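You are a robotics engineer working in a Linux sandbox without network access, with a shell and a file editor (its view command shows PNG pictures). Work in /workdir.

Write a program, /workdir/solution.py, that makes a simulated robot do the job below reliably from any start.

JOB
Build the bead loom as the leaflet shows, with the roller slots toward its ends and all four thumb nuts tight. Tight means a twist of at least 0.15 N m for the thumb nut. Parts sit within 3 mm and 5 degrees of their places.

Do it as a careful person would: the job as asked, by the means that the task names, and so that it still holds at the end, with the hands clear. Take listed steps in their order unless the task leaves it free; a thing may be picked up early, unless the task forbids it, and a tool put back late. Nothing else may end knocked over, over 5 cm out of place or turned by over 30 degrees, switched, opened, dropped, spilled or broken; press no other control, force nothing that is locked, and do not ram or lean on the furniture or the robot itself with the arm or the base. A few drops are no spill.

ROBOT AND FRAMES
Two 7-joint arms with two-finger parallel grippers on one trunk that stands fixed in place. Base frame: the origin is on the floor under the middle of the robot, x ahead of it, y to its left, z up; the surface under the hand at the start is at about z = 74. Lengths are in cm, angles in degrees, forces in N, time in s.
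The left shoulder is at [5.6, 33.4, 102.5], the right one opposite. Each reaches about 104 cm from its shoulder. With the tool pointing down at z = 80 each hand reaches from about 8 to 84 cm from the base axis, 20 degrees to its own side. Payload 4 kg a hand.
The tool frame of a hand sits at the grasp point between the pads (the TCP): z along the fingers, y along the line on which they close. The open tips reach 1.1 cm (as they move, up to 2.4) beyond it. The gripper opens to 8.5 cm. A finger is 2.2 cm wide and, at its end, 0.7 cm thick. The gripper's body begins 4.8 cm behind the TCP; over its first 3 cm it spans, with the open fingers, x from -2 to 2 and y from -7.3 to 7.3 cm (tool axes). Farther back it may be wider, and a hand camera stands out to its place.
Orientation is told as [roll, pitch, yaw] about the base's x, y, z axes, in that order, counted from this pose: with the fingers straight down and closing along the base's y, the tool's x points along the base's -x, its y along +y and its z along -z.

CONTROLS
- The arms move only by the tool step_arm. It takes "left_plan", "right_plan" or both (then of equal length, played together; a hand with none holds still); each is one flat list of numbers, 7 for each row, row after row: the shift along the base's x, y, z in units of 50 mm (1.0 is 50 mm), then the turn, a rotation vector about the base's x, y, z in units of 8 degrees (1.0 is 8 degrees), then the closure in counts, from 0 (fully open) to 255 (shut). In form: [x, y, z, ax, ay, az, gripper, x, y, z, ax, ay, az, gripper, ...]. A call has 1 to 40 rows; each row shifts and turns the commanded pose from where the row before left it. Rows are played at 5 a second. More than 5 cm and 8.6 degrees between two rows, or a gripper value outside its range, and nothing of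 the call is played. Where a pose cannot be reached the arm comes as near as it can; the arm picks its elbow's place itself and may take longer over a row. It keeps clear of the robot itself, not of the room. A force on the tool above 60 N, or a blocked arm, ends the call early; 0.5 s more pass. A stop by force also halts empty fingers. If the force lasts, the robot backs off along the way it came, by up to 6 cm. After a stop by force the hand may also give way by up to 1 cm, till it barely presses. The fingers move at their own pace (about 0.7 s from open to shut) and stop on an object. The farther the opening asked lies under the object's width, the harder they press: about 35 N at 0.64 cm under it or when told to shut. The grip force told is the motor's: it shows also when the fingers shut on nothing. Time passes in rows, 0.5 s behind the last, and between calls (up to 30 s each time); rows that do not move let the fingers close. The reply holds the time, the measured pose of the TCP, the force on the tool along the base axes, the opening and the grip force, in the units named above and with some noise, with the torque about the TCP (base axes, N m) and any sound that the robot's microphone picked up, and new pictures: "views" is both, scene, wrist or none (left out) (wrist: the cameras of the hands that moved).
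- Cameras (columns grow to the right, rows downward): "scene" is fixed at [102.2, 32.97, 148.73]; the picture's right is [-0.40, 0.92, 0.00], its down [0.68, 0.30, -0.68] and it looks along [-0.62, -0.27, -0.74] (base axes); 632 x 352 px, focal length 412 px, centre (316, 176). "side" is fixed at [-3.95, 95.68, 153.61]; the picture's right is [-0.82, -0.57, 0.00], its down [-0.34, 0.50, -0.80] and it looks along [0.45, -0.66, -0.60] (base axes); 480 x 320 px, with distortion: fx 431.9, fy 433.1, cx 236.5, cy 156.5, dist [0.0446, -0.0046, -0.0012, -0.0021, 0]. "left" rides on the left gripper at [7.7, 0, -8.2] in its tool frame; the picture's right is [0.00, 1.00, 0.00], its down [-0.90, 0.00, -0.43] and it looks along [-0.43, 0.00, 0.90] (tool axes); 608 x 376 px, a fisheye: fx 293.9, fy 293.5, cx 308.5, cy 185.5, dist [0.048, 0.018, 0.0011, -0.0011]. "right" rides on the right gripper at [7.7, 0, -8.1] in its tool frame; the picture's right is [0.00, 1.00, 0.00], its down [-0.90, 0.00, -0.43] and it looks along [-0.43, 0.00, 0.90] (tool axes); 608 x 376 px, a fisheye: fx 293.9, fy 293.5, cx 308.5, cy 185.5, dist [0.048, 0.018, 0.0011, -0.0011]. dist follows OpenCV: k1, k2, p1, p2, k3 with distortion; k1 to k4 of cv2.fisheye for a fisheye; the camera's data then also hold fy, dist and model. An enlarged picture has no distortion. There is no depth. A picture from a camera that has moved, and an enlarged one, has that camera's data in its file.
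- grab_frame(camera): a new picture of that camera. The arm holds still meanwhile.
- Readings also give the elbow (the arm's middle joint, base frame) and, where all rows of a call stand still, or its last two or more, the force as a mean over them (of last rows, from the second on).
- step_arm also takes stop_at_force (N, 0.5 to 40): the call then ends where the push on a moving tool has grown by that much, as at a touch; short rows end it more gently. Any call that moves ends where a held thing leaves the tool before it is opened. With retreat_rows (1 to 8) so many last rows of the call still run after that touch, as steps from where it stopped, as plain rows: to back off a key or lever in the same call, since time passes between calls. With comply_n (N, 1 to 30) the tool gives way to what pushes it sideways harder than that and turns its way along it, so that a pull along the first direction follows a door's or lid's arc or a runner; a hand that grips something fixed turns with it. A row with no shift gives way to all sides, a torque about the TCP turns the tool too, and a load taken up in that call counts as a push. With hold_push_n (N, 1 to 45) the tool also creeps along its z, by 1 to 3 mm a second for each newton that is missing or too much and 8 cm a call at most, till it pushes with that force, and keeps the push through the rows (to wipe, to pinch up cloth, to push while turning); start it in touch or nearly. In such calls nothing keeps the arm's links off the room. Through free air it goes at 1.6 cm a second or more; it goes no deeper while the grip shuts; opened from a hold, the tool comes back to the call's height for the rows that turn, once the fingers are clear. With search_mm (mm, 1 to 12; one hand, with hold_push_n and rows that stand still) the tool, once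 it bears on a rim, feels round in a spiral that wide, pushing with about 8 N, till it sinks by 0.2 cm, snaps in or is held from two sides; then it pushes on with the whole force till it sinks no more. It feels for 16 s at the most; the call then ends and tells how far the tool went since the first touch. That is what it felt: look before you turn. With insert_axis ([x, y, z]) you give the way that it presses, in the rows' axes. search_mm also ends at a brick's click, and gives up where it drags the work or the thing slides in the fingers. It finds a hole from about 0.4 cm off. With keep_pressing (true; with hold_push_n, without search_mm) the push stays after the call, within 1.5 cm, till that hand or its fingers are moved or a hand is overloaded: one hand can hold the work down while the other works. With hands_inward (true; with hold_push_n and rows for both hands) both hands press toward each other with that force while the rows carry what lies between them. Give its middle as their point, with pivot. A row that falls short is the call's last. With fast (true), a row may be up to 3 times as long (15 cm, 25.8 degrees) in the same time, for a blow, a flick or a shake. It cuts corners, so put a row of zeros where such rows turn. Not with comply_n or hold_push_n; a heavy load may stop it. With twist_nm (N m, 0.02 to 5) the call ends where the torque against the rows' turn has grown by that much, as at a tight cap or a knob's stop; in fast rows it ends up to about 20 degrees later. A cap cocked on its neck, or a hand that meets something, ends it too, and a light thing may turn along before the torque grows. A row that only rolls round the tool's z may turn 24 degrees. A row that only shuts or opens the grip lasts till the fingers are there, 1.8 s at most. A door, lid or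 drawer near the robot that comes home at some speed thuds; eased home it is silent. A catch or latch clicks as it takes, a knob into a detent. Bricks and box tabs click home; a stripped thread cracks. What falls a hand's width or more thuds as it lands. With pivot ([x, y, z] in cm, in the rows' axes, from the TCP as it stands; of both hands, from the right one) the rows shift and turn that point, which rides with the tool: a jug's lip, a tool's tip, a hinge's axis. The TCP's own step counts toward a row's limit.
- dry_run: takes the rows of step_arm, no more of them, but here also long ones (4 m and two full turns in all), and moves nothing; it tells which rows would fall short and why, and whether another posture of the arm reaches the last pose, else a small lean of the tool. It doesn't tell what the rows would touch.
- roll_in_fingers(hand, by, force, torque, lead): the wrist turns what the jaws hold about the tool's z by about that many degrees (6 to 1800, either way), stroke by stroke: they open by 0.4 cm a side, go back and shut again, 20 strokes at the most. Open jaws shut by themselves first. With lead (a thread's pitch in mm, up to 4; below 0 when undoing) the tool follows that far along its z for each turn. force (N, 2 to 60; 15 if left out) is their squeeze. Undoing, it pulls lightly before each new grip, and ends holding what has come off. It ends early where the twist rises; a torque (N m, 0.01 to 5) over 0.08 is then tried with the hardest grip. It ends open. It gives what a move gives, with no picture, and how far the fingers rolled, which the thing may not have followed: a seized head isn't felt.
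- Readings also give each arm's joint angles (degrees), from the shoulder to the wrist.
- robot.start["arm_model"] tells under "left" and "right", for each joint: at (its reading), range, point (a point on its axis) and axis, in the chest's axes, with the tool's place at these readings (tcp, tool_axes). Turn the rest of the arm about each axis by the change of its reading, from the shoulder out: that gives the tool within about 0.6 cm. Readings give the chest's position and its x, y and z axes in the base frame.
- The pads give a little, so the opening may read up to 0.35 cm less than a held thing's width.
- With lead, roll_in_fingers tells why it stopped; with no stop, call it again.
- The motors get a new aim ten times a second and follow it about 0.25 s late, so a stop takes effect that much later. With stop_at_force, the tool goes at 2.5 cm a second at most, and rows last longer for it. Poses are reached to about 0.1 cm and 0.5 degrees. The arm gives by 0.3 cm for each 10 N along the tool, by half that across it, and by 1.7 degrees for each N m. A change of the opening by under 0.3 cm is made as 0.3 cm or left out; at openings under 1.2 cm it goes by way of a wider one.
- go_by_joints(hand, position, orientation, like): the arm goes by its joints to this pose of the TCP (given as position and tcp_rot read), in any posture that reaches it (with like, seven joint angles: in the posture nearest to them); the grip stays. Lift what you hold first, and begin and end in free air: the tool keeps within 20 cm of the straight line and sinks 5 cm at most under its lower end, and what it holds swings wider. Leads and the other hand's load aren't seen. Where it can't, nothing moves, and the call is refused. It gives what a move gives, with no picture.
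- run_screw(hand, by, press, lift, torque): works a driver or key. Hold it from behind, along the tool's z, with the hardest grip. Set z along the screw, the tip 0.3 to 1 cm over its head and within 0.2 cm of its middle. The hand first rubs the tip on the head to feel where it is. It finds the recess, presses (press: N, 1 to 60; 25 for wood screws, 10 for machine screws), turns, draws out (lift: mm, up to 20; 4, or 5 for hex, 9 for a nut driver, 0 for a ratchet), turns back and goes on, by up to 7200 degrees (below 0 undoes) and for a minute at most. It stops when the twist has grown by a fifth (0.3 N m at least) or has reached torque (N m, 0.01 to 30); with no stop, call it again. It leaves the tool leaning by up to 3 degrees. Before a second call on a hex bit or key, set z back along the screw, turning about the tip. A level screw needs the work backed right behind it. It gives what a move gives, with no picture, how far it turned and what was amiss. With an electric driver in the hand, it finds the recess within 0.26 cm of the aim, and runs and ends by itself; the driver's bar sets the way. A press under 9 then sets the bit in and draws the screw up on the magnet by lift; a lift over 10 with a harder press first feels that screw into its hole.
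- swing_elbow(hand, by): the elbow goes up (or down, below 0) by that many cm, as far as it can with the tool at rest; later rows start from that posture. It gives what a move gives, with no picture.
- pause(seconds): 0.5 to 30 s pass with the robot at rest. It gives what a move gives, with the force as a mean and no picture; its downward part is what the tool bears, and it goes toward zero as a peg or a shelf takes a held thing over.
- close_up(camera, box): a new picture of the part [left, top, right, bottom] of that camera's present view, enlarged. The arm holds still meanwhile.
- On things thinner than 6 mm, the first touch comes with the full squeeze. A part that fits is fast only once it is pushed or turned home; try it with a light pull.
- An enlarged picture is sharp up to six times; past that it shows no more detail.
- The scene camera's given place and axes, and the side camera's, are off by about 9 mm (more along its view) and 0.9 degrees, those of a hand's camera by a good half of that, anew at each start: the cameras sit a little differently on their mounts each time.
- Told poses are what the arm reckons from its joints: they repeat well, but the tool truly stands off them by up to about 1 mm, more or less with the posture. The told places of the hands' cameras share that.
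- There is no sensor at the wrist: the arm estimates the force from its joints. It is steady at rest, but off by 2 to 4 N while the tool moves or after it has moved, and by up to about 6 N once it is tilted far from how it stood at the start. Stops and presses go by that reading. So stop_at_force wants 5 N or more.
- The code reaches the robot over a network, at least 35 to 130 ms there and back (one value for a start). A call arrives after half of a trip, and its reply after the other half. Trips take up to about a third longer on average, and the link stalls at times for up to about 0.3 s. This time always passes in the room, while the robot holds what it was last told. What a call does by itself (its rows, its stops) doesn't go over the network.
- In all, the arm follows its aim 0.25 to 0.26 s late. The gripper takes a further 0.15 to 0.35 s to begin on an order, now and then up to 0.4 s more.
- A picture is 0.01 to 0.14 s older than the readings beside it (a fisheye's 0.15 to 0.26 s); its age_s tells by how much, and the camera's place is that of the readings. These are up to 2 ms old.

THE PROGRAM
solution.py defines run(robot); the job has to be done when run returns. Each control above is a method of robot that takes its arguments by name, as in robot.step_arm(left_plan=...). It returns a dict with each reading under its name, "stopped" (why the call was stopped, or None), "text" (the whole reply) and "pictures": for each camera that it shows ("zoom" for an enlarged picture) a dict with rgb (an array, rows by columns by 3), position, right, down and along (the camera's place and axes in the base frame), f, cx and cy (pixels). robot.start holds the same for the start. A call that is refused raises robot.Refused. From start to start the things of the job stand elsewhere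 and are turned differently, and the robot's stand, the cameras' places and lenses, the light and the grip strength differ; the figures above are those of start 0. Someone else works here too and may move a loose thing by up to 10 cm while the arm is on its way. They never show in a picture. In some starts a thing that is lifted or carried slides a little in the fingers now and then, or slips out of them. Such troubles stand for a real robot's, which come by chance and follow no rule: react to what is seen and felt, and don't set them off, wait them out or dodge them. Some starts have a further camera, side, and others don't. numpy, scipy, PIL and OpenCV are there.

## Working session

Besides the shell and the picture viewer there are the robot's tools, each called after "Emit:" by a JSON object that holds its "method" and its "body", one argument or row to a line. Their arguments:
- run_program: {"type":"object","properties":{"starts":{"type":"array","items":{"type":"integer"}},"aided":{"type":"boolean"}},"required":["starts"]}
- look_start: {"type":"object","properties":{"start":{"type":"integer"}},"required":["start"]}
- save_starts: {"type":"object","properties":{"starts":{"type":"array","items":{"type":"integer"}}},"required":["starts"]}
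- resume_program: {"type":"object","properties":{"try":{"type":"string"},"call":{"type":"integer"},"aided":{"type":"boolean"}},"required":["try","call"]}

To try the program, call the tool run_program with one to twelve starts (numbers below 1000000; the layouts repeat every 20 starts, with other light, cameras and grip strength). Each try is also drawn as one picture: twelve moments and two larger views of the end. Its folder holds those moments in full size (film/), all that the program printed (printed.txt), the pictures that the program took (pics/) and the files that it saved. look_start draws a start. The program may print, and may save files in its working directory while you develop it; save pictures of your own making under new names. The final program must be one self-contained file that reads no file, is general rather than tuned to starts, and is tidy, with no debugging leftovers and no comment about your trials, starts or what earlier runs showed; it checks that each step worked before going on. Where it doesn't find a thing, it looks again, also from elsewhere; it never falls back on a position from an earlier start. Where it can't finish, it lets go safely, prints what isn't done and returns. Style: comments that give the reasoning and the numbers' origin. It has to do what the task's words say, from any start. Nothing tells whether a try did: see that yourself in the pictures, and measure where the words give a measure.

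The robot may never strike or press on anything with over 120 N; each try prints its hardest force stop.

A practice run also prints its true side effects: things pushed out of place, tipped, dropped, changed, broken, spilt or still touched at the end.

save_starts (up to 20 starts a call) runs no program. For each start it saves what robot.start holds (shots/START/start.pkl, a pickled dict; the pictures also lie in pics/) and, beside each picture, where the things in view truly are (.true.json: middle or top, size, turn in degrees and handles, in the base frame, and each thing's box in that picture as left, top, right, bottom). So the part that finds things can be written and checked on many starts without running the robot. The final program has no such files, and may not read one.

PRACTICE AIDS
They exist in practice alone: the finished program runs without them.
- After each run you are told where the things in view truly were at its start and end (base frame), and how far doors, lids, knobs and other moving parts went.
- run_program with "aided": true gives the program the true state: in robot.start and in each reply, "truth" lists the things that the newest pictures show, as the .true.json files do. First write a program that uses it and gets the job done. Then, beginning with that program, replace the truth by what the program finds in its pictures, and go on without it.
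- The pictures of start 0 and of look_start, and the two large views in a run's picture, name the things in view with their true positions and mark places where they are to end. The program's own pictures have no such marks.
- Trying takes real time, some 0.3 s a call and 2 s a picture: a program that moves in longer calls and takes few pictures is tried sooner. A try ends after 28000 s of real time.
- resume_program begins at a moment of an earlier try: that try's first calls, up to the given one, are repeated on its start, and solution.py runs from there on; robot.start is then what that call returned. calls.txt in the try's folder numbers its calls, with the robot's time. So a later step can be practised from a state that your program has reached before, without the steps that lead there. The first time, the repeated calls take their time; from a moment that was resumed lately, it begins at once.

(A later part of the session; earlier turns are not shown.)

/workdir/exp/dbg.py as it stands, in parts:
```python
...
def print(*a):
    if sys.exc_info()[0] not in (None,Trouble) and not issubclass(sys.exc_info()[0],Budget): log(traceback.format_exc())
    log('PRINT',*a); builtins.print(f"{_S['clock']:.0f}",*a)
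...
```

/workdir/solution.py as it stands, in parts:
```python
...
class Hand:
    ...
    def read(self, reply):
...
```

```bash
cd /workdir && cat src/a_geom.py src/b_view.py src/c_fit.py
```

```text
"""Builds the bead loom: four cheeks with their slots outward, two rollers, two combs, four thumb nuts.

Everything is found with the hands' cameras, by laying the edges of measured shapes on the pictures. The cameras are
first calibrated on the loom's base. Each part is then steered into its seat by pictures that show part and seat
together, is let down by touch, and is looked at once more where it sits. The nuts are run down in strokes of the
wrist until the twist rises. Whatever goes otherwise than meant raises Trouble; the robot then looks round, finds the
part however it lies, sets it down and takes it anew if it has to be turned, and goes on.
"""
from contextlib import suppress
from functools import cached_property, lru_cache, partial
from itertools import product

import cv2
import numpy as np
from scipy.optimize import least_squares, linear_sum_assignment
from scipy.spatial.transform import Rotation

X, Y, UP = np.eye(3)


class Trouble(Exception):
    """Something went otherwise than meant, near this point if one is known. A fresh look and a new try may cure it."""

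    def __init__(self, what, near=None):
        super().__init__(what)
        self.near = near


# ---------------------------------------------------------------------------
# Poses: 4 x 4 matrices, lengths in cm, angles in degrees
# ---------------------------------------------------------------------------

def pose(position=(0, 0, 0), axes=None):
    T = np.eye(4)
    T[:3, 3] = position
    if axes is not None:
        T[:3, :3] = axes
    return T


def turn(x=0.0, y=0.0, z=0.0):
    """The pose that only turns, by this rotation vector."""
    return pose(axes=cv2.Rodrigues(np.radians([float(x), float(y), float(z)]))[0])


def shift(x=0.0, y=0.0, z=0.0):
    return pose((x, y, z))


def nudge(six):
    """A small motion: three shifts, then a rotation vector."""
    return shift(*six[:3]) @ turn(*six[3:6])


def inverse(T):
    return np.linalg.inv(T)


def rigid(T):
    """The pose with its axes squared up again, so that rounding errors don't pile up along a chain of fits."""
    return pose(T[:3, 3], Rotation.from_matrix(T[:3, :3]).as_matrix())


def apply(T, points):
    return np.asarray(points, float) @ T[:3, :3].T + T[:3, 3]


def turn_between(A, B):
    """The rotation vector, in base axes, that takes A's axes to B's."""
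    return Rotation.from_matrix(B[:3, :3] @ A[:3, :3].T).as_rotvec(degrees=True)


def gap(A, B):
    """How far two poses lie apart: (cm, degrees)."""
    return norm(A[:3, 3] - B[:3, 3]), norm(turn_between(A, B))


def norm(v):
    return float(np.linalg.norm(v))


def unit(v):
    return v / np.maximum(np.linalg.norm(v, axis=-1, keepdims=True), 1e-12)


def bearing(v):
    return np.degrees(np.arctan2(v[..., 1], v[..., 0]))


def wrap(degrees):
    return (degrees + 180.0) % 360.0 - 180.0


def angle(a, b):
    """The angle between unit vectors."""
    return np.degrees(np.arccos(np.clip((a * b).sum(-1), -1, 1)))


# ---------------------------------------------------------------------------
# Shapes: the edges that a camera can see, and convex solids that hide them
# ---------------------------------------------------------------------------

class Shape:
    """edges: rows of (end, end, normal, normal, (sharp, 0, 0)); solids: arrays of planes (n, d), inside n.p <= d."""

    def __init__(self, edges=(), solids=(), corners=()):
        self.edges = np.array(edges, float).reshape(-1, 5, 3)
        self.solids = list(solids)
        self.corners = np.array(corners, float).reshape(-1, 3)

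    def __add__(self, other):
        return Shape(np.vstack([self.edges, other.edges]), self.solids + other.solids,
                     np.vstack([self.corners, other.corners]))

    def moved(self, T):
        edges = self.edges.copy()
        edges[:, :2] = apply(T, edges[:, :2])
        edges[:, 2:4] = edges[:, 2:4] @ T[:3, :3].T
        solids = []
        for planes in self.solids:
            n = planes[:, :3] @ T[:3, :3].T
            solids.append(np.c_[n, planes[:, 3] + n @ T[:3, 3]])
        return Shape(edges, solids, apply(T, self.corners))

    def contains(self, points, margin=0.0):
        """Which points lie in one of the solids, or within the margin of it."""
        return np.any([(points @ s[:, :3].T - s[:, 3]).max(1) < margin for s in self.solids], axis=0)

    def only_edges(self):
        return Shape(self.edges)

    def only_solids(self):
        return Shape((), self.solids, self.corners)


def loft(rings, smooth=False):
    """A body through outlines of equally many corners, each counter-clockwise about the way they are stacked.

    Its solid is right only if it is convex. Smooth sides show just where they form the silhouette.
    """
    rings = np.array(rings, float)
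    axis = unit(rings[-1].mean(0) - rings[0].mean(0))
    ahead = np.roll(rings, -1, 1)
    sides = unit(np.cross(ahead[:-1] - rings[:-1], rings[1:] - rings[:-1]))
    caps = np.broadcast_to(axis, rings[0].shape)
    faces = [-caps, *sides, caps]
    edges = []
    for k in range(len(rings)):
        for i in range(rings.shape[1]):
            edges.append([rings[k, i], ahead[k, i], faces[k][i], faces[k + 1][i], (1, 0, 0)])
            if k < len(sides):
                edges.append([rings[k, i], rings[k + 1, i], sides[k, i - 1], sides[k, i], (not smooth, 0, 0)])
    normals = np.vstack([sides.reshape(-1, 3), -axis, axis])
    through = np.vstack([rings[:-1].reshape(-1, 3), rings[0, 0], rings[-1, 0]])
    return Shape(edges, [np.c_[normals, (normals * through).sum(1)]], rings.reshape(-1, 3))


def box(x, y, z):
    """A block over three (from, to) spans."""
    return loft([oblong(x, y, h) for h in z])


def lathe(profile, sides=32):
    """A round or many-sided body about z, from (radius, height) pairs."""
    a = np.arange(sides) * 2 * np.pi / sides
    return loft([np.c_[r * np.cos(a), r * np.sin(a), np.full(sides, h)] for r, h in profile], smooth=True)


def plate(outline, thickness):
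    """A plate about y = 0 from a counter-clockwise outline in (x, z)."""
    return loft([[(x, y, z) for x, z in outline] for y in (thickness / 2, -thickness / 2)])


def rim(points, normal=UP):
    """The edge of a hole in a face, or of a picture on it."""
    points = np.array(points, float)
    return Shape([[a, b, normal, normal, (1, 0, 0)] for a, b in zip(points, np.roll(points, -1, 0))])


def oblong(x, y, z):
    return [(x[0], y[0], z), (x[1], y[0], z), (x[1], y[1], z), (x[0], y[1], z)]


def circle(x, y, z, radius, sides=20):
    a = np.arange(sides) * 2 * np.pi / sides
    return np.c_[x + radius * np.cos(a), y + radius * np.sin(a), np.full(sides, z)]


def stacked(solids):
    """All planes of the solids, and the row at which each solid's planes begin."""
    return np.concatenate(solids), np.cumsum([0] + [len(s) for s in solids[:-1]])


def hidden(eye, points, solids, slack=0.06):
    """Which points have a solid between them and the eye. The slack keeps a point from hiding behind its own face."""
    if len(solids) and len(points):
        # Most solids drop out at once: the eye and the points' whole bounding box lie outside one of their faces.
        (planes, firsts), low, high = stacked(solids), points.min(0), points.max(0)
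        nearest = (planes[:, :3] @ (low + high) - np.abs(planes[:, :3]) @ (high - low)) / 2
        aside = np.logical_or.reduceat(np.minimum(nearest, planes[:, :3] @ eye) > planes[:, 3] - 0.004, firsts)
        solids = [solids[i] for i in np.flatnonzero(~aside)]
    if not len(solids) or not len(points):
        return np.zeros(len(points), bool)
    if len(points) > 1000:    # by halves, which keeps the arrays small
        return np.concatenate([hidden(eye, half, solids, slack) for half in np.array_split(points, 2)])
    (planes, firsts), ray = stacked(solids), points - eye
    rate = ray @ planes[:, :3].T
    rate[np.abs(rate) < 1e-9] = 1e-9
    t = (planes[:, 3] - 0.004 - planes[:, :3] @ eye) / rate
    enter = np.maximum.reduceat(np.where(rate < 0, t, 0), firsts, axis=1)
    leave = np.minimum.reduceat(np.where(rate > 0, t, 1), firsts, axis=1)
    return ((enter < leave) & (enter < 1 - slack / np.linalg.norm(ray, axis=1, keepdims=True))).any(1)


def edge_points(shape, eye, spacing):
    """Points along the shape's edges that it doesn't hide from the eye itself, and the edges' directions there."""
    a, b, n1, n2, flags = shape.edges.transpose(1, 0, 2)
    sight = unit(eye - (a + b) / 2)
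    f1, f2 = (n1 * sight).sum(1), (n2 * sight).sum(1)
    shown = np.where(flags[:, 0] > 0, np.maximum(f1, f2) > 0.02, f1 * f2 < 0)
    a, b = a[shown], b[shown]
    length = np.linalg.norm(b - a, axis=1)
    marks = np.arange(spacing / 2, length.sum(), spacing)
    ends = np.cumsum(length)
    which = np.searchsorted(ends, marks)
    along = (b - a)[which] / length[which, None]
    points = b[which] - along * (ends[which] - marks)[:, None]
    seen = ~hidden(eye, points, shape.solids)
    return points[seen], along[seen]


# ---------------------------------------------------------------------------
# Pictures, and fitting shapes to their edges
# ---------------------------------------------------------------------------

def told_pose(picture):
    axes = np.column_stack([picture['right'], picture['down'], picture['along']])
    return pose(picture['position'], Rotation.from_matrix(axes).as_matrix())


class View:
    """A picture, its camera's pose and lens, and the solids of the hand that stand in its way."""

    def __init__(self, picture, camera, blockers=()):
        self.picture, self.rgb = picture, np.ascontiguousarray(picture['rgb'])
        self.height, self.width = self.rgb.shape[:2]
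        self.pose = camera
        self.focal = np.array([picture['f'], picture.get('fy', picture['f'])], float)
        self.fisheye = picture['dist'] if picture.get('model') == 'fisheye' else None
        self.centre = np.array([picture['cx'], picture['cy']], float) - 0.5   # told from the first pixel's corner
        self.blockers = list(blockers)
        # Edges are sought in the square root of the brightness, so that those in shade count too.
        self.tones = cv2.GaussianBlur(16 * np.sqrt(self.rgb.astype(np.float32) + 4), (0, 0), 0.7)
        self.tensors = {}

    @property
    def eye(self):
        return self.pose[:3, 3]

    def image_of(self, local):
        """Pixels of points given in the camera's own axes."""
        if self.fisheye is None:
            return self.centre + self.focal * local[..., :2] / np.maximum(local[..., 2:], 1e-3)
        radius = np.maximum(np.linalg.norm(local[..., :2], axis=-1, keepdims=True), 1e-9)
        off_axis = np.arctan2(radius, local[..., 2:])
        bent = off_axis * (1 + np.polyval([*self.fisheye[3::-1], 0], off_axis ** 2))
        return self.centre + self.focal * local[..., :2] * bent / radius

    def project(self, points):
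        return self.image_of(apply(inverse(self.pose), points))

    def inside(self, pixels, margin=0):
        return ((pixels[..., 0] >= margin) & (pixels[..., 0] <= self.width - 1 - margin)
                & (pixels[..., 1] >= margin) & (pixels[..., 1] <= self.height - 1 - margin))

    def sees(self, points, others=()):
        return self.inside(self.project(points), 2) & ~hidden(self.eye, points, [*self.blockers, *others])

    def sample(self, image, pixels):
        """The image's values at an array of pixels of any shape; remap takes at most 32767 to a side."""
        flat = pixels.reshape(-1, 2).astype(np.float32)
        block = np.concatenate([flat, np.zeros((128 - len(flat) % 128, 2), np.float32)]).reshape(-1, 128, 2)
        values = cv2.remap(image, block, None, cv2.INTER_LINEAR, borderMode=cv2.BORDER_REPLICATE)
        return values.reshape(-1, *image.shape[2:])[:len(flat)].reshape(*pixels.shape[:-1], *image.shape[2:])

    @cached_property
    def tints(self):
        """Masks of the kit's colours. They are told against the table's grey, which takes out the colour cast.

        The limits are logarithms of red over green and of green over blue, set wide round what each material shows.
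        """
        r, g, b = np.log(cv2.GaussianBlur(self.rgb.astype(np.float32), (0, 0), 1) + 4).transpose(2, 0, 1)
        red, yellow = r - g, g - b
        grey = (np.abs(red) < 0.15) & (np.abs(yellow) < 0.15) & (g > np.log(70))
        if grey.any():
            red, yellow, g = (a - np.median(a[grey]) for a in (red, yellow, g))
        bright = np.exp(g)
        masks = {'grey': (np.abs(red) < 0.1) & (np.abs(yellow) < 0.11) & (bright > 0.4),
                 'teal': red < -0.2,
                 'brass': (yellow > 0.3) | (yellow > 0.08) & (bright > 1.4),    # a glint is nearly white
                 'light wood': (red > 0.06) & (yellow > 0.13) & (bright > 0.35),
                 'dark wood': (red > 0.08) & (yellow < 0.33) & (bright < 0.95)}
        return {name: mask.astype(np.float32) for name, mask in masks.items()}

    def shows(self, colour, points):
        return self.sample(self.tints[colour], self.project(points)) > 0.4

    def steps(self, pixels, normals, reach):
        """How steeply the colour changes across each edge point, at whole pixels from -reach to reach."""
        offsets = np.arange(-reach - 1, reach + 2)
        line = pixels[:, None] + offsets[None, :, None] * normals[:, None]
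        beside = normals[:, None, ::-1] * [1.5, -1.5]
        profile = sum(self.sample(self.tones, line + k * beside) for k in (-1, 0, 1)) / 3
        return np.linalg.norm(profile[:, 2:] - profile[:, :-2], axis=2) / 2

    def edge_tensor(self, blur):
        """For each pixel the products (xx, yy, xy) of the edge's unit normal, times how clear the edge is."""
        blur = max(round(2 * blur) / 2, 0.5)
        if blur not in self.tensors:
            gx, gy = (cv2.Sobel(self.tones, cv2.CV_32F, i, 1 - i, scale=1 / 8) for i in (1, 0))
            tensor = np.dstack([(gx * gx).sum(2), (gy * gy).sum(2), (gx * gy).sum(2)])
            tensor /= tensor[..., :1] + tensor[..., 1:2] + (CLEAR_EDGE * 0.7) ** 2
            self.tensors[blur] = cv2.GaussianBlur(tensor, (0, 0), blur)
        return self.tensors[blur]


class Outline:
    """The visible edge points of one shape in one view."""

    def __init__(self, view, shape, T, others=(), spacing=0.0):
        self.view = view
        self.scale = view.focal[0] / norm(view.eye - T[:3, 3])   # pixels per cm
        self.thinning = max(spacing * self.scale / 5, 1)         # the points are 5 pixels apart, or spacing cm
        points, along = edge_points(shape, (view.eye - T[:3, 3]) @ T[:3, :3], 5 * self.thinning / self.scale)
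        placed = apply(T, points)
        pixels, ahead = view.project([placed, placed + 0.01 * along @ T[:3, :3].T])
        tangent = ahead - pixels
        # An edge that points at the camera has no direction in the picture.
        keep = view.inside(pixels, 3) & (np.linalg.norm(tangent, axis=1) > 0.003 * self.scale)
        keep &= ~hidden(view.eye, placed, [*view.blockers, *others])
        self.points, self.pixels = points[keep], pixels[keep]
        self.normals = unit(tangent[keep])[:, ::-1] * [1, -1]

    def match(self, reach):
        """For each point the likeliest edge within reach: its offset in pixels, and a weight (0 for none)."""
        if not len(self.points):
            return np.zeros(0), np.zeros(0)
        steep = self.view.steps(self.pixels, self.normals, reach + 1)
        before, middle, after = steep[:, :-2], steep[:, 1:-1], steep[:, 2:]
        offsets = np.arange(-reach, reach + 1)
        worth = np.where((middle >= before) & (middle > after) & (middle > FAINTEST_EDGE), middle, 0)
        worth = np.sqrt(np.minimum(worth, 4 * CLEAR_EDGE)) * np.exp(-(offsets / (0.9 * reach)) ** 2)
        rows, best = np.arange(len(worth)), worth.argmax(1)
        b, m, a = before[rows, best], middle[rows, best], after[rows, best]
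        between = np.clip((a - b) / np.maximum(2 * (2 * m - a - b), 1e-6), -0.5, 0.5)
        return offsets[best] + between, np.where(worth[rows, best] > 0, np.minimum(m / CLEAR_EDGE, 1), 0)


FAINTEST_EDGE = 1.5    # tone steps per pixel: the grain of a plain face stays below this
CLEAR_EDGE = 6.0       # from here on an edge has full weight
LIKELY = 0.6           # a real thing shows at least this share of its edges
SURE = 0.82            # and a wrong pose less than this


def adjust(terms, spread, reach, rounds=5):
    """Finds the numbers x (zero at first, each about as uncertain as its spread) that lay shapes on their edges.

    A term is (view, shape, others, place); place(x) gives the camera's and the shape's pose. Edges are sought
    within reach (cm) at first and ever nearer then. Returns x, the edges' share that was found, and the outlines.
    """
    spread = np.asarray(spread, float)
    x = np.zeros(len(spread))
    for level in range(rounds + 1):
        outlines, offsets, weights, widths, slopes = [], [], [], [], []
        for view, shape, others, place in terms:
            view.pose, T = place(x)
            outline = Outline(view, shape, T, others)
            last = max(0.05 * outline.scale, 2.0)    # neither the shapes nor the pictures are truer than this
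            first = max(reach * outline.scale, last)
            width = int(round(first * (last / first) ** min(level / (rounds - 1), 1)))
            offset, weight = outline.match(width)
            slope = np.zeros((len(offset), len(x)))
            for i, step in enumerate(1e-3 * np.eye(len(x))):
                camera, moved = place(x + step)
                pixels = view.image_of(apply(inverse(camera) @ moved, outline.points))
                slope[:, i] = ((pixels - outline.pixels) * outline.normals).sum(1) / 1e-3
            outlines.append(outline)
            offsets.append(offset), weights.append(weight), slopes.append(slope)
            widths.append(np.full(len(offset), width))
        offset, weight, width, slope = map(np.concatenate, (offsets, weights, widths, slopes))
        if len(offset) < 12:
            return x, 0.0, outlines
        if level == rounds:
            return x, float(np.mean(np.minimum(2 * weight, 1) * (np.abs(offset) < 0.65 * width))), outlines
        step = np.zeros(len(x))
        for tolerance in (1.0, 0.6, 0.4, 0.3, 0.3):
            # Points far off the fit belong to other edges and lose their say. Neighbouring points share
            # their errors, so each counts as if it were good to just 1.5 pixels.
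            say = weight / (1 + ((slope @ step - offset) / (tolerance * width + 0.3)) ** 2) ** 2 / 1.5 ** 2
            step = np.linalg.solve(slope.T @ (slope * say[:, None]) + np.diag(spread ** -2.0),
                                   slope.T @ (say * offset) - x / spread ** 2)
        x = x + step


class Match:
    """A shape's pose as fitted, the share of its edges that was found there, and on how many points that rests."""

    def __init__(self, T, share, outlines):
        self.pose, self.share, self.outlines = rigid(T), share, outlines
        self.count = sum(len(o.points) for o in outlines)
        # Chance alone finds up to half of any outline, so only what lies beyond that speaks for the shape.
        self.evidence = self.count * (share - 0.5)
        self.likely = share > LIKELY and self.count >= 20

    def share_within(self, slack):
        """The share of the edges that is found within slack cm: the measure for a shape whose parts have play."""
        weights = [outline.match(max(round(slack * outline.scale), 2))[1] for outline in self.outlines]
        return np.minimum(2 * np.concatenate(weights), 1).sum() / max(self.count, 20)


def refine(views, shape, guess, spread, reach, others=(), frame=None):
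    """Fits a pose near the guess. The spread (3 shifts, 3 turns) is told in frame; if left out, level at the guess."""
    frame = pose(guess[:3, 3]) if frame is None else frame
    rest = inverse(frame) @ guess
    terms = [(v, shape, others, lambda x, camera=v.pose: (camera, frame @ nudge(x) @ rest)) for v in views]
    x, share, outlines = adjust(terms, spread, reach)
    return Match(frame @ nudge(x) @ rest, share, outlines)


def support(view, shape, guess, moves, blur, others=()):
    """How well a picture's edges back each of many moved copies of the guess: the mean, and over how many points.

    moves is a stack of poses that act in the base frame; blur (cm) is about half the step between them.
    """
    outline = Outline(view, shape, guess, others, 2 * blur)
    every = max(1, len(outline.points) // 80)
    points, normals = apply(guess, outline.points[::every]), outline.normals[::every]
    if len(points) < 6:
        return np.zeros(len(moves)), 0
    local = inverse(view.pose) @ moves
    pixels = view.image_of(points @ local[:, :3, :3].transpose(0, 2, 1) + local[:, None, :3, 3])
    tensor = view.sample(view.edge_tensor(blur * outline.scale), pixels)
    across = (tensor * np.c_[normals ** 2, 2 * normals.prod(1)]).sum(2)
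    along = tensor[..., 0] + tensor[..., 1] - across
    return ((across - 0.5 * along) * view.inside(pixels)).mean(1), len(outline.points) * outline.thinning


def sweep(views, shape, guess, moves, blur, others=(), best=3):
    """Of many moved copies of the guess, the few distinct ones that the pictures back best."""
    backing = sum(np.multiply(*support(view, shape, guess, moves, blur, others)) for view in views)
    probes = apply(guess, shape.corners[:: max(1, len(shape.corners) // 8)])
    chosen = []
    for i in np.argsort(-backing)[:300]:
        if all(np.abs(apply(moves[i], probes) - apply(moves[j], probes)).max() > 5 * blur for j in chosen):
            chosen.append(i)
            if len(chosen) == best:
                break
    return [moves[i] @ guess for i in chosen]


def grid(frame, spans, steps):
    """Moves over +-spans (3 shifts, 3 turns) in the given frame, as poses that act in the base frame."""
    ranges = [np.arange(-np.ceil(s / d), np.ceil(s / d) + 1) * d for s, d in zip(spans, steps)]
    six = np.stack(np.meshgrid(*ranges, indexing='ij'), -1).reshape(-1, 6)
    moves = np.tile(np.eye(4), (len(six), 1, 1))
    moves[:, :3, :3] = Rotation.from_rotvec(six[:, 3:], degrees=True).as_matrix()
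    moves[:, :3, 3] = six[:, :3]
    return frame @ moves @ inverse(frame)


def locate(views, shape, guess, spans, spread, others=(), frame=None):
    """Searches +-spans round the guess (3 shifts, 3 turns, in frame) and fits the shape where it matches best."""
    frame = pose(guess[:3, 3]) if frame is None else frame
    radius = np.linalg.norm(apply(inverse(frame) @ guess, shape.corners), axis=1).max()
    step = 0.1
    while True:
        steps = np.array([step] * 3 + [np.degrees(1.5 * step / radius)] * 3)
        if np.prod(2 * np.ceil(np.asarray(spans) / steps) + 1) < 6000:
            break
        step *= 1.15
    starts = sweep(views, shape, guess, grid(frame, spans, steps), step / 2, others)
    fits = [refine(views, shape, T, spread, max(1.5 * step, 0.2), others, T @ inverse(guess) @ frame) for T in starts]
    return max(fits, key=lambda match: match.share * min(1.0, match.count / max(fits[0].count, 1)) ** 0.5)
```

```bash
cd /workdir && python3 -m pyflakes solution.py 2>&1 | head; awk 'length>120' solution.py | wc -l; grep -n -i "open(\|pickle\|truth\|imwrite\|trial\|earlier\|start [0-9]\|debug\|TODO" solution.py; wc -l solution.py; python3 - <<'E'
import ast,re
s=open('/workdir/solution.py').read(); t=ast.parse(s)
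names=set()
for n in ast.walk(t):
    if isinstance(n,(ast.FunctionDef,ast.ClassDef)): names.add(n.name)
    if isinstance(n,ast.alias): names.add((n.asname or n.name))
for n in t.body:
    if isinstance(n,ast.Assign):
        for x in ast.walk(n.targets[0]):
            if isinstance(x,ast.Name): names.add(x.id)
print([n for n in sorted(names) if len(re.findall(r'\b'+n+r'\b',s))<2])
E
```

```text
python3.13: No module named pyflakes
0
2084 solution.py
['__add__']
```

Emit:
{"method": "run_program", "body": {
  "starts": [100,101,102,103,104,105,106]
}}

```text
start 100: the program ran to its end; ended at 1296 s after 727 calls; force stops 0; side effects: none; picture: runs/038_start100/film.png
truly, at the start (base frame, cm): loom base middle [59.2, 7.7, 75.0], turned 90.0 degrees; loom cheek middle [44.1, 31.5, 79.0], turned -98.0 degrees; loom cheek middle [49.6, 30.7, 79.0], turned -98.0 degrees; loom cheek middle [55.2, 29.9, 79.0], turned -98.0 degrees; loom cheek middle [60.7, 29.2, 79.0], turned -98.0 degrees; warp roller middle [61.8, -12.9, 75.8], turned -85.0 degrees; warp comb middle [40.7, 8.0, 74.9], turned -61.0 degrees; warp roller middle [54.4, -29.1, 75.2], turned -160.0 degrees; warp comb middle [44.7, -13.4, 74.9], turned 78.0 degrees; thumb nut middle [51.8, 38.8, 75.0], turned -146.0 degrees; thumb nut middle [69.4, 15.9, 75.0], turned 61.0 degrees; thumb nut middle [45.6, -4.4, 75.0], turned -65.0 degrees; thumb nut middle [69.1, 6.8, 75.0], turned 139.0 degrees; cheek rack middle [52.4, 30.3, 74.8], turned -98.0 degrees; roller rest middle [62.1, -15.9, 74.5], turned -85.0 degrees; leaflet middle [82.9, 9.0, 87.3], turned -90.0 degrees
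truly, at the end (base frame, cm): loom base middle [59.1, 7.7, 75.0], turned 89.0 degrees; loom cheek middle [62.9, -3.1, 79.3], turned -90.0 degrees; loom cheek middle [55.0, -3.1, 79.3], turned -91.0 degrees; loom cheek middle [55.2, 18.5, 79.3], turned 89.0 degrees; loom cheek middle [63.2, 18.5, 79.3], turned 88.0 degrees; warp roller middle [59.1, 20.1, 80.0], turned 90.0 degrees; warp comb middle [59.0, -1.6, 82.9], turned -90.0 degrees; warp roller middle [59.1, -4.7, 80.0], turned 90.0 degrees; warp comb middle [59.1, 16.9, 82.9], turned 91.0 degrees; thumb nut middle [55.1, 16.9, 84.1], turned -114.0 degrees; thumb nut middle [63.1, 16.9, 84.1], turned -145.0 degrees; thumb nut middle [62.9, -1.5, 84.1], turned 127.0 degrees; thumb nut middle [55.0, -1.5, 84.1], turned -55.0 degrees; cheek rack middle [52.4, 30.3, 74.8], turned -98.0 degrees
The loom is built and its four nuts are tight.

start 101: the program ran to its end; ended at 1281 s after 695 calls; force stops 0; side effects: none; picture: runs/038_start101/film.png
truly, at the start (base frame, cm): loom base middle [62.2, 1.3, 75.0], turned -100.0 degrees; loom cheek middle [51.2, 31.5, 79.0], turned -106.0 degrees; loom cheek middle [56.5, 30.0, 79.0], turned -106.0 degrees; loom cheek middle [61.9, 28.4, 79.0], turned -106.0 degrees; loom cheek middle [67.3, 26.8, 79.0], turned -106.0 degrees; warp roller middle [72.0, -22.4, 75.8], turned -9.0 degrees; warp comb middle [48.0, -18.9, 74.9], turned -36.0 degrees; warp roller middle [69.9, -37.4, 75.5], turned 172.0 degrees; warp comb middle [54.5, -41.1, 74.9], turned -168.0 degrees; thumb nut middle [48.1, -7.1, 75.0], turned -22.0 degrees; thumb nut middle [74.6, 22.5, 75.0], turned 129.0 degrees; thumb nut middle [74.3, -4.1, 75.0], turned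 -163.0 degrees; thumb nut middle [44.3, -29.6, 75.0], turned -171.0 degrees; cheek rack middle [59.2, 29.2, 74.8], turned -106.0 degrees; roller rest middle [67.0, -26.5, 74.5], turned -90.0 degrees
truly, at the end (base frame, cm): loom base middle [61.9, 1.3, 75.0], turned -101.0 degrees; loom cheek middle [67.9, 11.2, 79.3], turned 78.0 degrees; loom cheek middle [60.0, 12.7, 79.3], turned 79.0 degrees; loom cheek middle [63.8, -10.1, 79.3], turned -101.0 degrees; loom cheek middle [56.0, -8.5, 79.3], turned -102.0 degrees; warp roller middle [59.7, -10.8, 80.0], turned -102.0 degrees; warp comb middle [63.7, 10.3, 82.9], turned -100.0 degrees; warp roller middle [64.2, 13.4, 80.0], turned -101.0 degrees; warp comb middle [60.3, -7.7, 82.9], turned 78.0 degrees; thumb nut middle [64.1, -8.5, 84.1], turned 63.0 degrees; thumb nut middle [59.7, 11.1, 84.1], turned 94.0 degrees; thumb nut middle [67.6, 9.6, 84.1], turned -29.0 degrees; thumb nut middle [56.3, -6.9, 84.1], turned -26.0 degrees; cheek rack middle [59.2, 29.2, 74.8], turned -106.0 degrees; roller rest middle [67.0, -26.5, 74.5], turned -90.0 degrees
The loom is built and its four nuts are tight.

start 102: the program ran to its end; ended at 1376 s after 703 calls; force stops 0; side effects: none; picture: runs/038_start102/film.png
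truly, at the start (base frame, cm): loom base middle [51.5, 9.0, 75.0], turned -90.0 degrees; loom cheek middle [48.2, 37.1, 79.0], turned -88.0 degrees; loom cheek middle [53.7, 37.3, 79.0], turned -88.0 degrees; loom cheek middle [59.3, 37.6, 79.0], turned -88.0 degrees; loom cheek middle [64.9, 37.8, 79.0], turned -88.0 degrees; warp roller middle [38.6, 7.3, 75.2], turned 157.0 degrees; warp comb middle [39.5, -5.6, 74.9], turned 21.0 degrees; warp roller middle [50.1, -31.1, 75.2], turned -127.0 degrees; warp comb middle [38.0, -23.5, 74.9], turned 86.0 degrees; thumb nut middle [31.3, 2.4, 75.0], turned 126.0 degrees; thumb nut middle [49.3, 28.1, 75.0], turned 139.0 degrees; thumb nut middle [39.5, 23.0, 75.0], turned 123.0 degrees; thumb nut middle [61.7, 7.8, 75.0], turned 39.0 degrees; cheek rack middle [56.5, 37.5, 74.8], turned -88.0 degrees; roller rest middle [56.0, -19.0, 74.5], turned -99.0 degrees; leaflet middle [76.2, 7.7, 87.3], turned -90.0 degrees
truly, at the end (base frame, cm): loom base middle [51.2, 9.0, 75.0], turned -91.0 degrees; loom cheek middle [55.1, -1.9, 79.3], turned -92.0 degrees; loom cheek middle [47.1, -1.7, 79.3], turned -91.0 degrees; loom cheek middle [47.5, 19.8, 79.3], turned 88.0 degrees; loom cheek middle [55.4, 19.8, 79.3], turned 88.0 degrees; warp roller middle [51.4, 21.4, 80.0], turned 89.0 degrees; warp comb middle [51.2, -0.3, 82.9], turned -91.0 degrees; warp roller middle [51.1, -3.4, 80.0], turned -91.0 degrees; warp comb middle [51.4, 18.3, 82.9], turned -90.0 degrees; thumb nut middle [47.4, 18.2, 84.1], turned -143.0 degrees; thumb nut middle [55.3, 18.2, 84.1], turned 70.0 degrees; thumb nut middle [55.1, -0.3, 84.1], turned -52.0 degrees; thumb nut middle [47.1, -0.1, 84.1], turned 97.0 degrees; cheek rack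 middle [56.5, 37.5, 74.8], turned -88.0 degrees; roller rest middle [56.0, -19.0, 74.5], turned -99.0 degrees
Trouble: a roller is not where it was seen.
The loom is built and its four nuts are tight.

start 103: the program ran to its end; ended at 1394 s after 761 calls; force stops 0; side effects: none; picture: runs/038_start103/film.png
truly, at the start (base frame, cm): loom base middle [46.5, 4.0, 75.0], turned -90.0 degrees; loom cheek middle [35.7, 33.4, 79.0], turned -86.0 degrees; loom cheek middle [41.3, 33.8, 79.0], turned -86.0 degrees; loom cheek middle [46.9, 34.1, 79.0], turned -86.0 degrees; loom cheek middle [52.5, 34.5, 79.0], turned -86.0 degrees; warp roller middle [55.7, -1.1, 75.2], turned -3.0 degrees; warp comb middle [31.8, -14.0, 74.9], turned -2.0 degrees; warp roller middle [48.3, -37.2, 75.2], turned -106.0 degrees; warp comb middle [33.2, -31.8, 74.9], turned 156.0 degrees; thumb nut middle [39.4, -15.7, 75.0], turned -101.0 degrees; thumb nut middle [34.5, 6.9, 75.0], turned 61.0 degrees; thumb nut middle [32.7, -4.4, 75.0], turned 37.0 degrees; thumb nut middle [26.8, -3.5, 75.0], turned -145.0 degrees; cheek rack middle [44.1, 33.9, 74.8], turned -86.0 degrees; leaflet middle [69.7, 12.9, 87.3], turned -89.0 degrees; roller rest middle [52.0, -21.5, 74.5], turned -90.0 degrees
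truly, at the end (base frame, cm): loom base middle [46.4, 4.0, 75.0], turned -90.0 degrees; loom cheek middle [50.4, 14.8, 79.3], turned 89.0 degrees; loom cheek middle [42.4, 14.8, 79.3], turned 89.0 degrees; loom cheek middle [42.4, -6.8, 79.3], turned -90.0 degrees; loom cheek middle [50.3, -6.8, 79.3], turned -91.0 degrees; warp roller middle [46.4, -8.5, 80.0], turned -90.0 degrees; warp comb middle [46.4, -5.3, 82.9], turned -89.0 degrees; warp roller middle [46.4, 16.3, 80.0], turned 90.0 degrees; warp comb middle [46.3, 13.2, 82.9], turned -88.0 degrees; thumb nut middle [42.4, -5.2, 84.1], turned 180.0 degrees; thumb nut middle [42.4, 13.2, 84.1], turned 119.0 degrees; thumb nut middle [50.4, -5.2, 84.1], turned -31.0 degrees; thumb nut middle [50.3, 13.2, 84.1], turned -87.0 degrees; cheek rack middle [44.1, 33.9, 74.8], turned -86.0 degrees; roller rest middle [52.0, -21.5, 74.5], turned -90.0 degrees; thread spool middle [75.0, 50.0, 76.2], turned -180.0 degrees
Trouble: a comb lies too near to something for the grip that was meant.
Trouble: a comb lies too near to something for the grip that was meant.
The loom is built and its four nuts are tight.

start 104: the program ran to its end; ended at 1274 s after 692 calls; force stops 0; side effects: none; picture: runs/038_start104/film.png
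truly, at the start (base frame, cm): loom base middle [61.5, -1.0, 75.0], turned -90.0 degrees; loom cheek middle [51.6, 22.8, 79.0], turned -87.0 degrees; loom cheek middle [57.2, 23.2, 79.0], turned -87.0 degrees; loom cheek middle [62.8, 23.5, 79.0], turned -87.0 degrees; loom cheek middle [68.4, 23.8, 79.0], turned -87.0 degrees; warp roller middle [68.0, -17.7, 75.2], turned 86.0 degrees; warp comb middle [45.8, -21.0, 74.9], turned -110.0 degrees; warp roller middle [59.9, -38.9, 75.2], turned 98.0 degrees; warp comb middle [56.3, -27.3, 74.9], turned 9.0 degrees; thumb nut middle [59.7, 30.7, 75.0], turned -89.0 degrees; thumb nut middle [44.7, 7.3, 75.0], turned 160.0 degrees; thumb nut middle [48.2, -5.5, 75.0], turned -8.0 degrees; thumb nut middle [50.1, 2.6, 75.0], turned -111.0 degrees; cheek rack middle [60.0, 23.3, 74.8], turned -87.0 degrees; roller rest middle [67.0, -26.5, 74.5], turned -90.0 degrees
truly, at the end (base frame, cm): loom base middle [61.5, -1.0, 75.0], turned -90.0 degrees; loom cheek middle [65.4, -11.8, 79.3], turned -91.0 degrees; loom cheek middle [57.5, 9.8, 79.3], turned 89.0 degrees; loom cheek middle [65.5, 9.7, 79.3], turned 89.0 degrees; loom cheek middle [57.4, -11.8, 79.3], turned -90.0 degrees; warp roller middle [61.5, -13.5, 80.0], turned 90.0 degrees; warp comb middle [61.4, 8.2, 82.9], turned 90.0 degrees; warp roller middle [61.4, 11.4, 80.0], turned -90.0 degrees; warp comb middle [61.4, -10.3, 82.9], turned -90.0 degrees; thumb nut middle [65.5, 8.1, 84.1], turned -49.0 degrees; thumb nut middle [57.4, -10.2, 84.1], turned -169.0 degrees; thumb nut middle [57.5, 8.2, 84.1], turned -19.0 degrees; thumb nut middle [65.5, -10.2, 84.1], turned -138.0 degrees; cheek rack middle [60.0, 23.3, 74.8], turned -87.0 degrees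; roller rest middle [67.0, -26.5, 74.5], turned -90.0 degrees
The loom is built and its four nuts are tight.

start 105: the program ran to its end; ended at 1485 s after 802 calls; force stops 0; side effects: none; picture: runs/038_start105/film.png
truly, at the start (base frame, cm): loom base middle [59.0, -0.8, 75.0], turned -113.0 degrees; loom cheek middle [49.7, 24.3, 79.0], turned -87.0 degrees; loom cheek middle [55.3, 24.6, 79.0], turned -87.0 degrees; loom cheek middle [60.9, 24.9, 79.0], turned -87.0 degrees; loom cheek middle [66.5, 25.2, 79.0], turned -87.0 degrees; warp roller middle [54.1, -37.9, 75.2], turned 62.0 degrees; warp comb middle [42.5, -19.2, 74.9], turned 11.0 degrees; warp roller middle [79.9, -31.5, 75.2], turned 44.0 degrees; warp comb middle [40.4, -32.4, 74.9], turned -176.0 degrees; thumb nut middle [39.4, 11.9, 75.0], turned 66.0 degrees; thumb nut middle [41.0, 20.9, 75.0], turned -169.0 degrees; thumb nut middle [36.7, -8.2, 75.0], turned -98.0 degrees; thumb nut middle [43.9, -9.6, 75.0], turned -7.0 degrees; roller rest middle [62.0, -26.5, 74.5], turned -90.0 degrees; cheek rack middle [58.1, 24.8, 74.8], turned -87.0 degrees; leaflet middle [82.9, -1.0, 87.3], turned -90.0 degrees
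truly, at the end (base frame, cm): loom base middle [59.0, -0.7, 75.0], turned -113.0 degrees; loom cheek middle [58.4, -12.2, 79.3], turned -114.0 degrees; loom cheek middle [66.9, 7.6, 79.3], turned 66.0 degrees; loom cheek middle [51.1, -9.1, 79.3], turned -114.0 degrees; loom cheek middle [59.6, 10.7, 79.3], turned 67.0 degrees; warp roller middle [54.2, -12.1, 80.0], turned -113.0 degrees; warp comb middle [62.6, 7.8, 82.9], turned 68.0 degrees; warp roller middle [63.8, 10.7, 80.0], turned -112.0 degrees; warp comb middle [55.4, -9.2, 82.9], turned 68.0 degrees; thumb nut middle [59.1, -10.7, 84.1], turned -23.0 degrees; thumb nut middle [51.7, -7.6, 84.1], turned 154.0 degrees; thumb nut middle [66.3, 6.2, 84.1], turned -58.0 degrees; thumb nut middle [59.0, 9.3, 84.1], turned 125.0 degrees; cheek rack middle [58.1, 24.8, 74.8], turned -87.0 degrees; roller rest middle [62.0, -26.5, 74.5], turned -90.0 degrees
Trouble: a roller is not where it was seen.
Trouble: the right hand fell short.
The loom is built and its four nuts are tight.

start 106: the program ran to its end; ended at 1318 s after 688 calls; force stops 0; side effects: none; picture: runs/038_start106/film.png
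truly, at the start (base frame, cm): loom base middle [48.3, 0.6, 75.0], turned -88.0 degrees; loom cheek middle [34.3, 29.1, 79.0], turned -95.0 degrees; loom cheek middle [39.9, 28.6, 79.0], turned -95.0 degrees; loom cheek middle [45.5, 28.1, 79.0], turned -95.0 degrees; loom cheek middle [51.0, 27.6, 79.0], turned -95.0 degrees; warp roller middle [58.0, -2.0, 75.2], turned -2.0 degrees; warp comb middle [31.6, -8.7, 74.9], turned -116.0 degrees; warp roller middle [44.9, -22.7, 75.8], turned 4.0 degrees; warp comb middle [36.9, -33.7, 74.9], turned -135.0 degrees; thumb nut middle [29.8, -0.2, 75.0], turned -161.0 degrees; thumb nut middle [33.4, 11.2, 75.0], turned -164.0 degrees; thumb nut middle [49.9, -36.0, 75.0], turned 75.0 degrees; thumb nut middle [26.8, 5.9, 75.0], turned 148.0 degrees; roller rest middle [50.8, -23.8, 74.5], turned -103.0 degrees; cheek rack middle [42.7, 28.3, 74.8], turned -95.0 degrees; leaflet middle [71.1, -1.3, 87.3], turned -90.0 degrees
truly, at the end (base frame, cm): loom base middle [47.7, 0.7, 75.0], turned -90.0 degrees; loom cheek middle [43.8, -10.1, 79.3], turned -90.0 degrees; loom cheek middle [51.8, -10.2, 79.3], turned -91.0 degrees; loom cheek middle [43.7, 11.4, 79.3], turned 90.0 degrees; loom cheek middle [51.7, 11.5, 79.3], turned 89.0 degrees; warp roller middle [47.8, 13.0, 80.0], turned 91.0 degrees; warp comb middle [47.9, -8.5, 82.9], turned 90.0 degrees; warp roller middle [47.9, -11.8, 80.0], turned -90.0 degrees; warp comb middle [47.7, 9.8, 82.9], turned 92.0 degrees; thumb nut middle [43.8, -8.5, 84.1], turned -53.0 degrees; thumb nut middle [51.7, 9.9, 84.1], turned 125.0 degrees; thumb nut middle [51.8, -8.6, 84.1], turned 156.0 degrees; thumb nut middle [43.7, 9.8, 84.1], turned -113.0 degrees; cheek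 rack middle [42.7, 28.3, 74.8], turned -95.0 degrees; roller rest middle [50.8, -23.8, 74.5], turned -103.0 degrees; thread spool middle [75.0, 45.0, 76.2], turned -180.0 degrees
Trouble: a comb slipped out of the fingers.
The loom is built and its four nuts are tight.
```

```bash
cd /workdir && cp solution.py old/solution_038.py && ls runs/038_start100 runs/038_start100/film; ls runs/038_start100/pics | tail -5
```

```text
runs/038_start100:
calls.txt
film
film.png
pics
printed.txt
solution.py

runs/038_start100/film:
00_0s.png
01_49s.png
02_96s.png
03_158s.png
04_221s.png
05_308s.png
06_430s.png
07_597s.png
08_824s.png
09_965s.png
10_1130s.png
11_1296s.png
774_zoom.png
777_zoom.json
777_zoom.png
780_zoom.json
780_zoom.png
```

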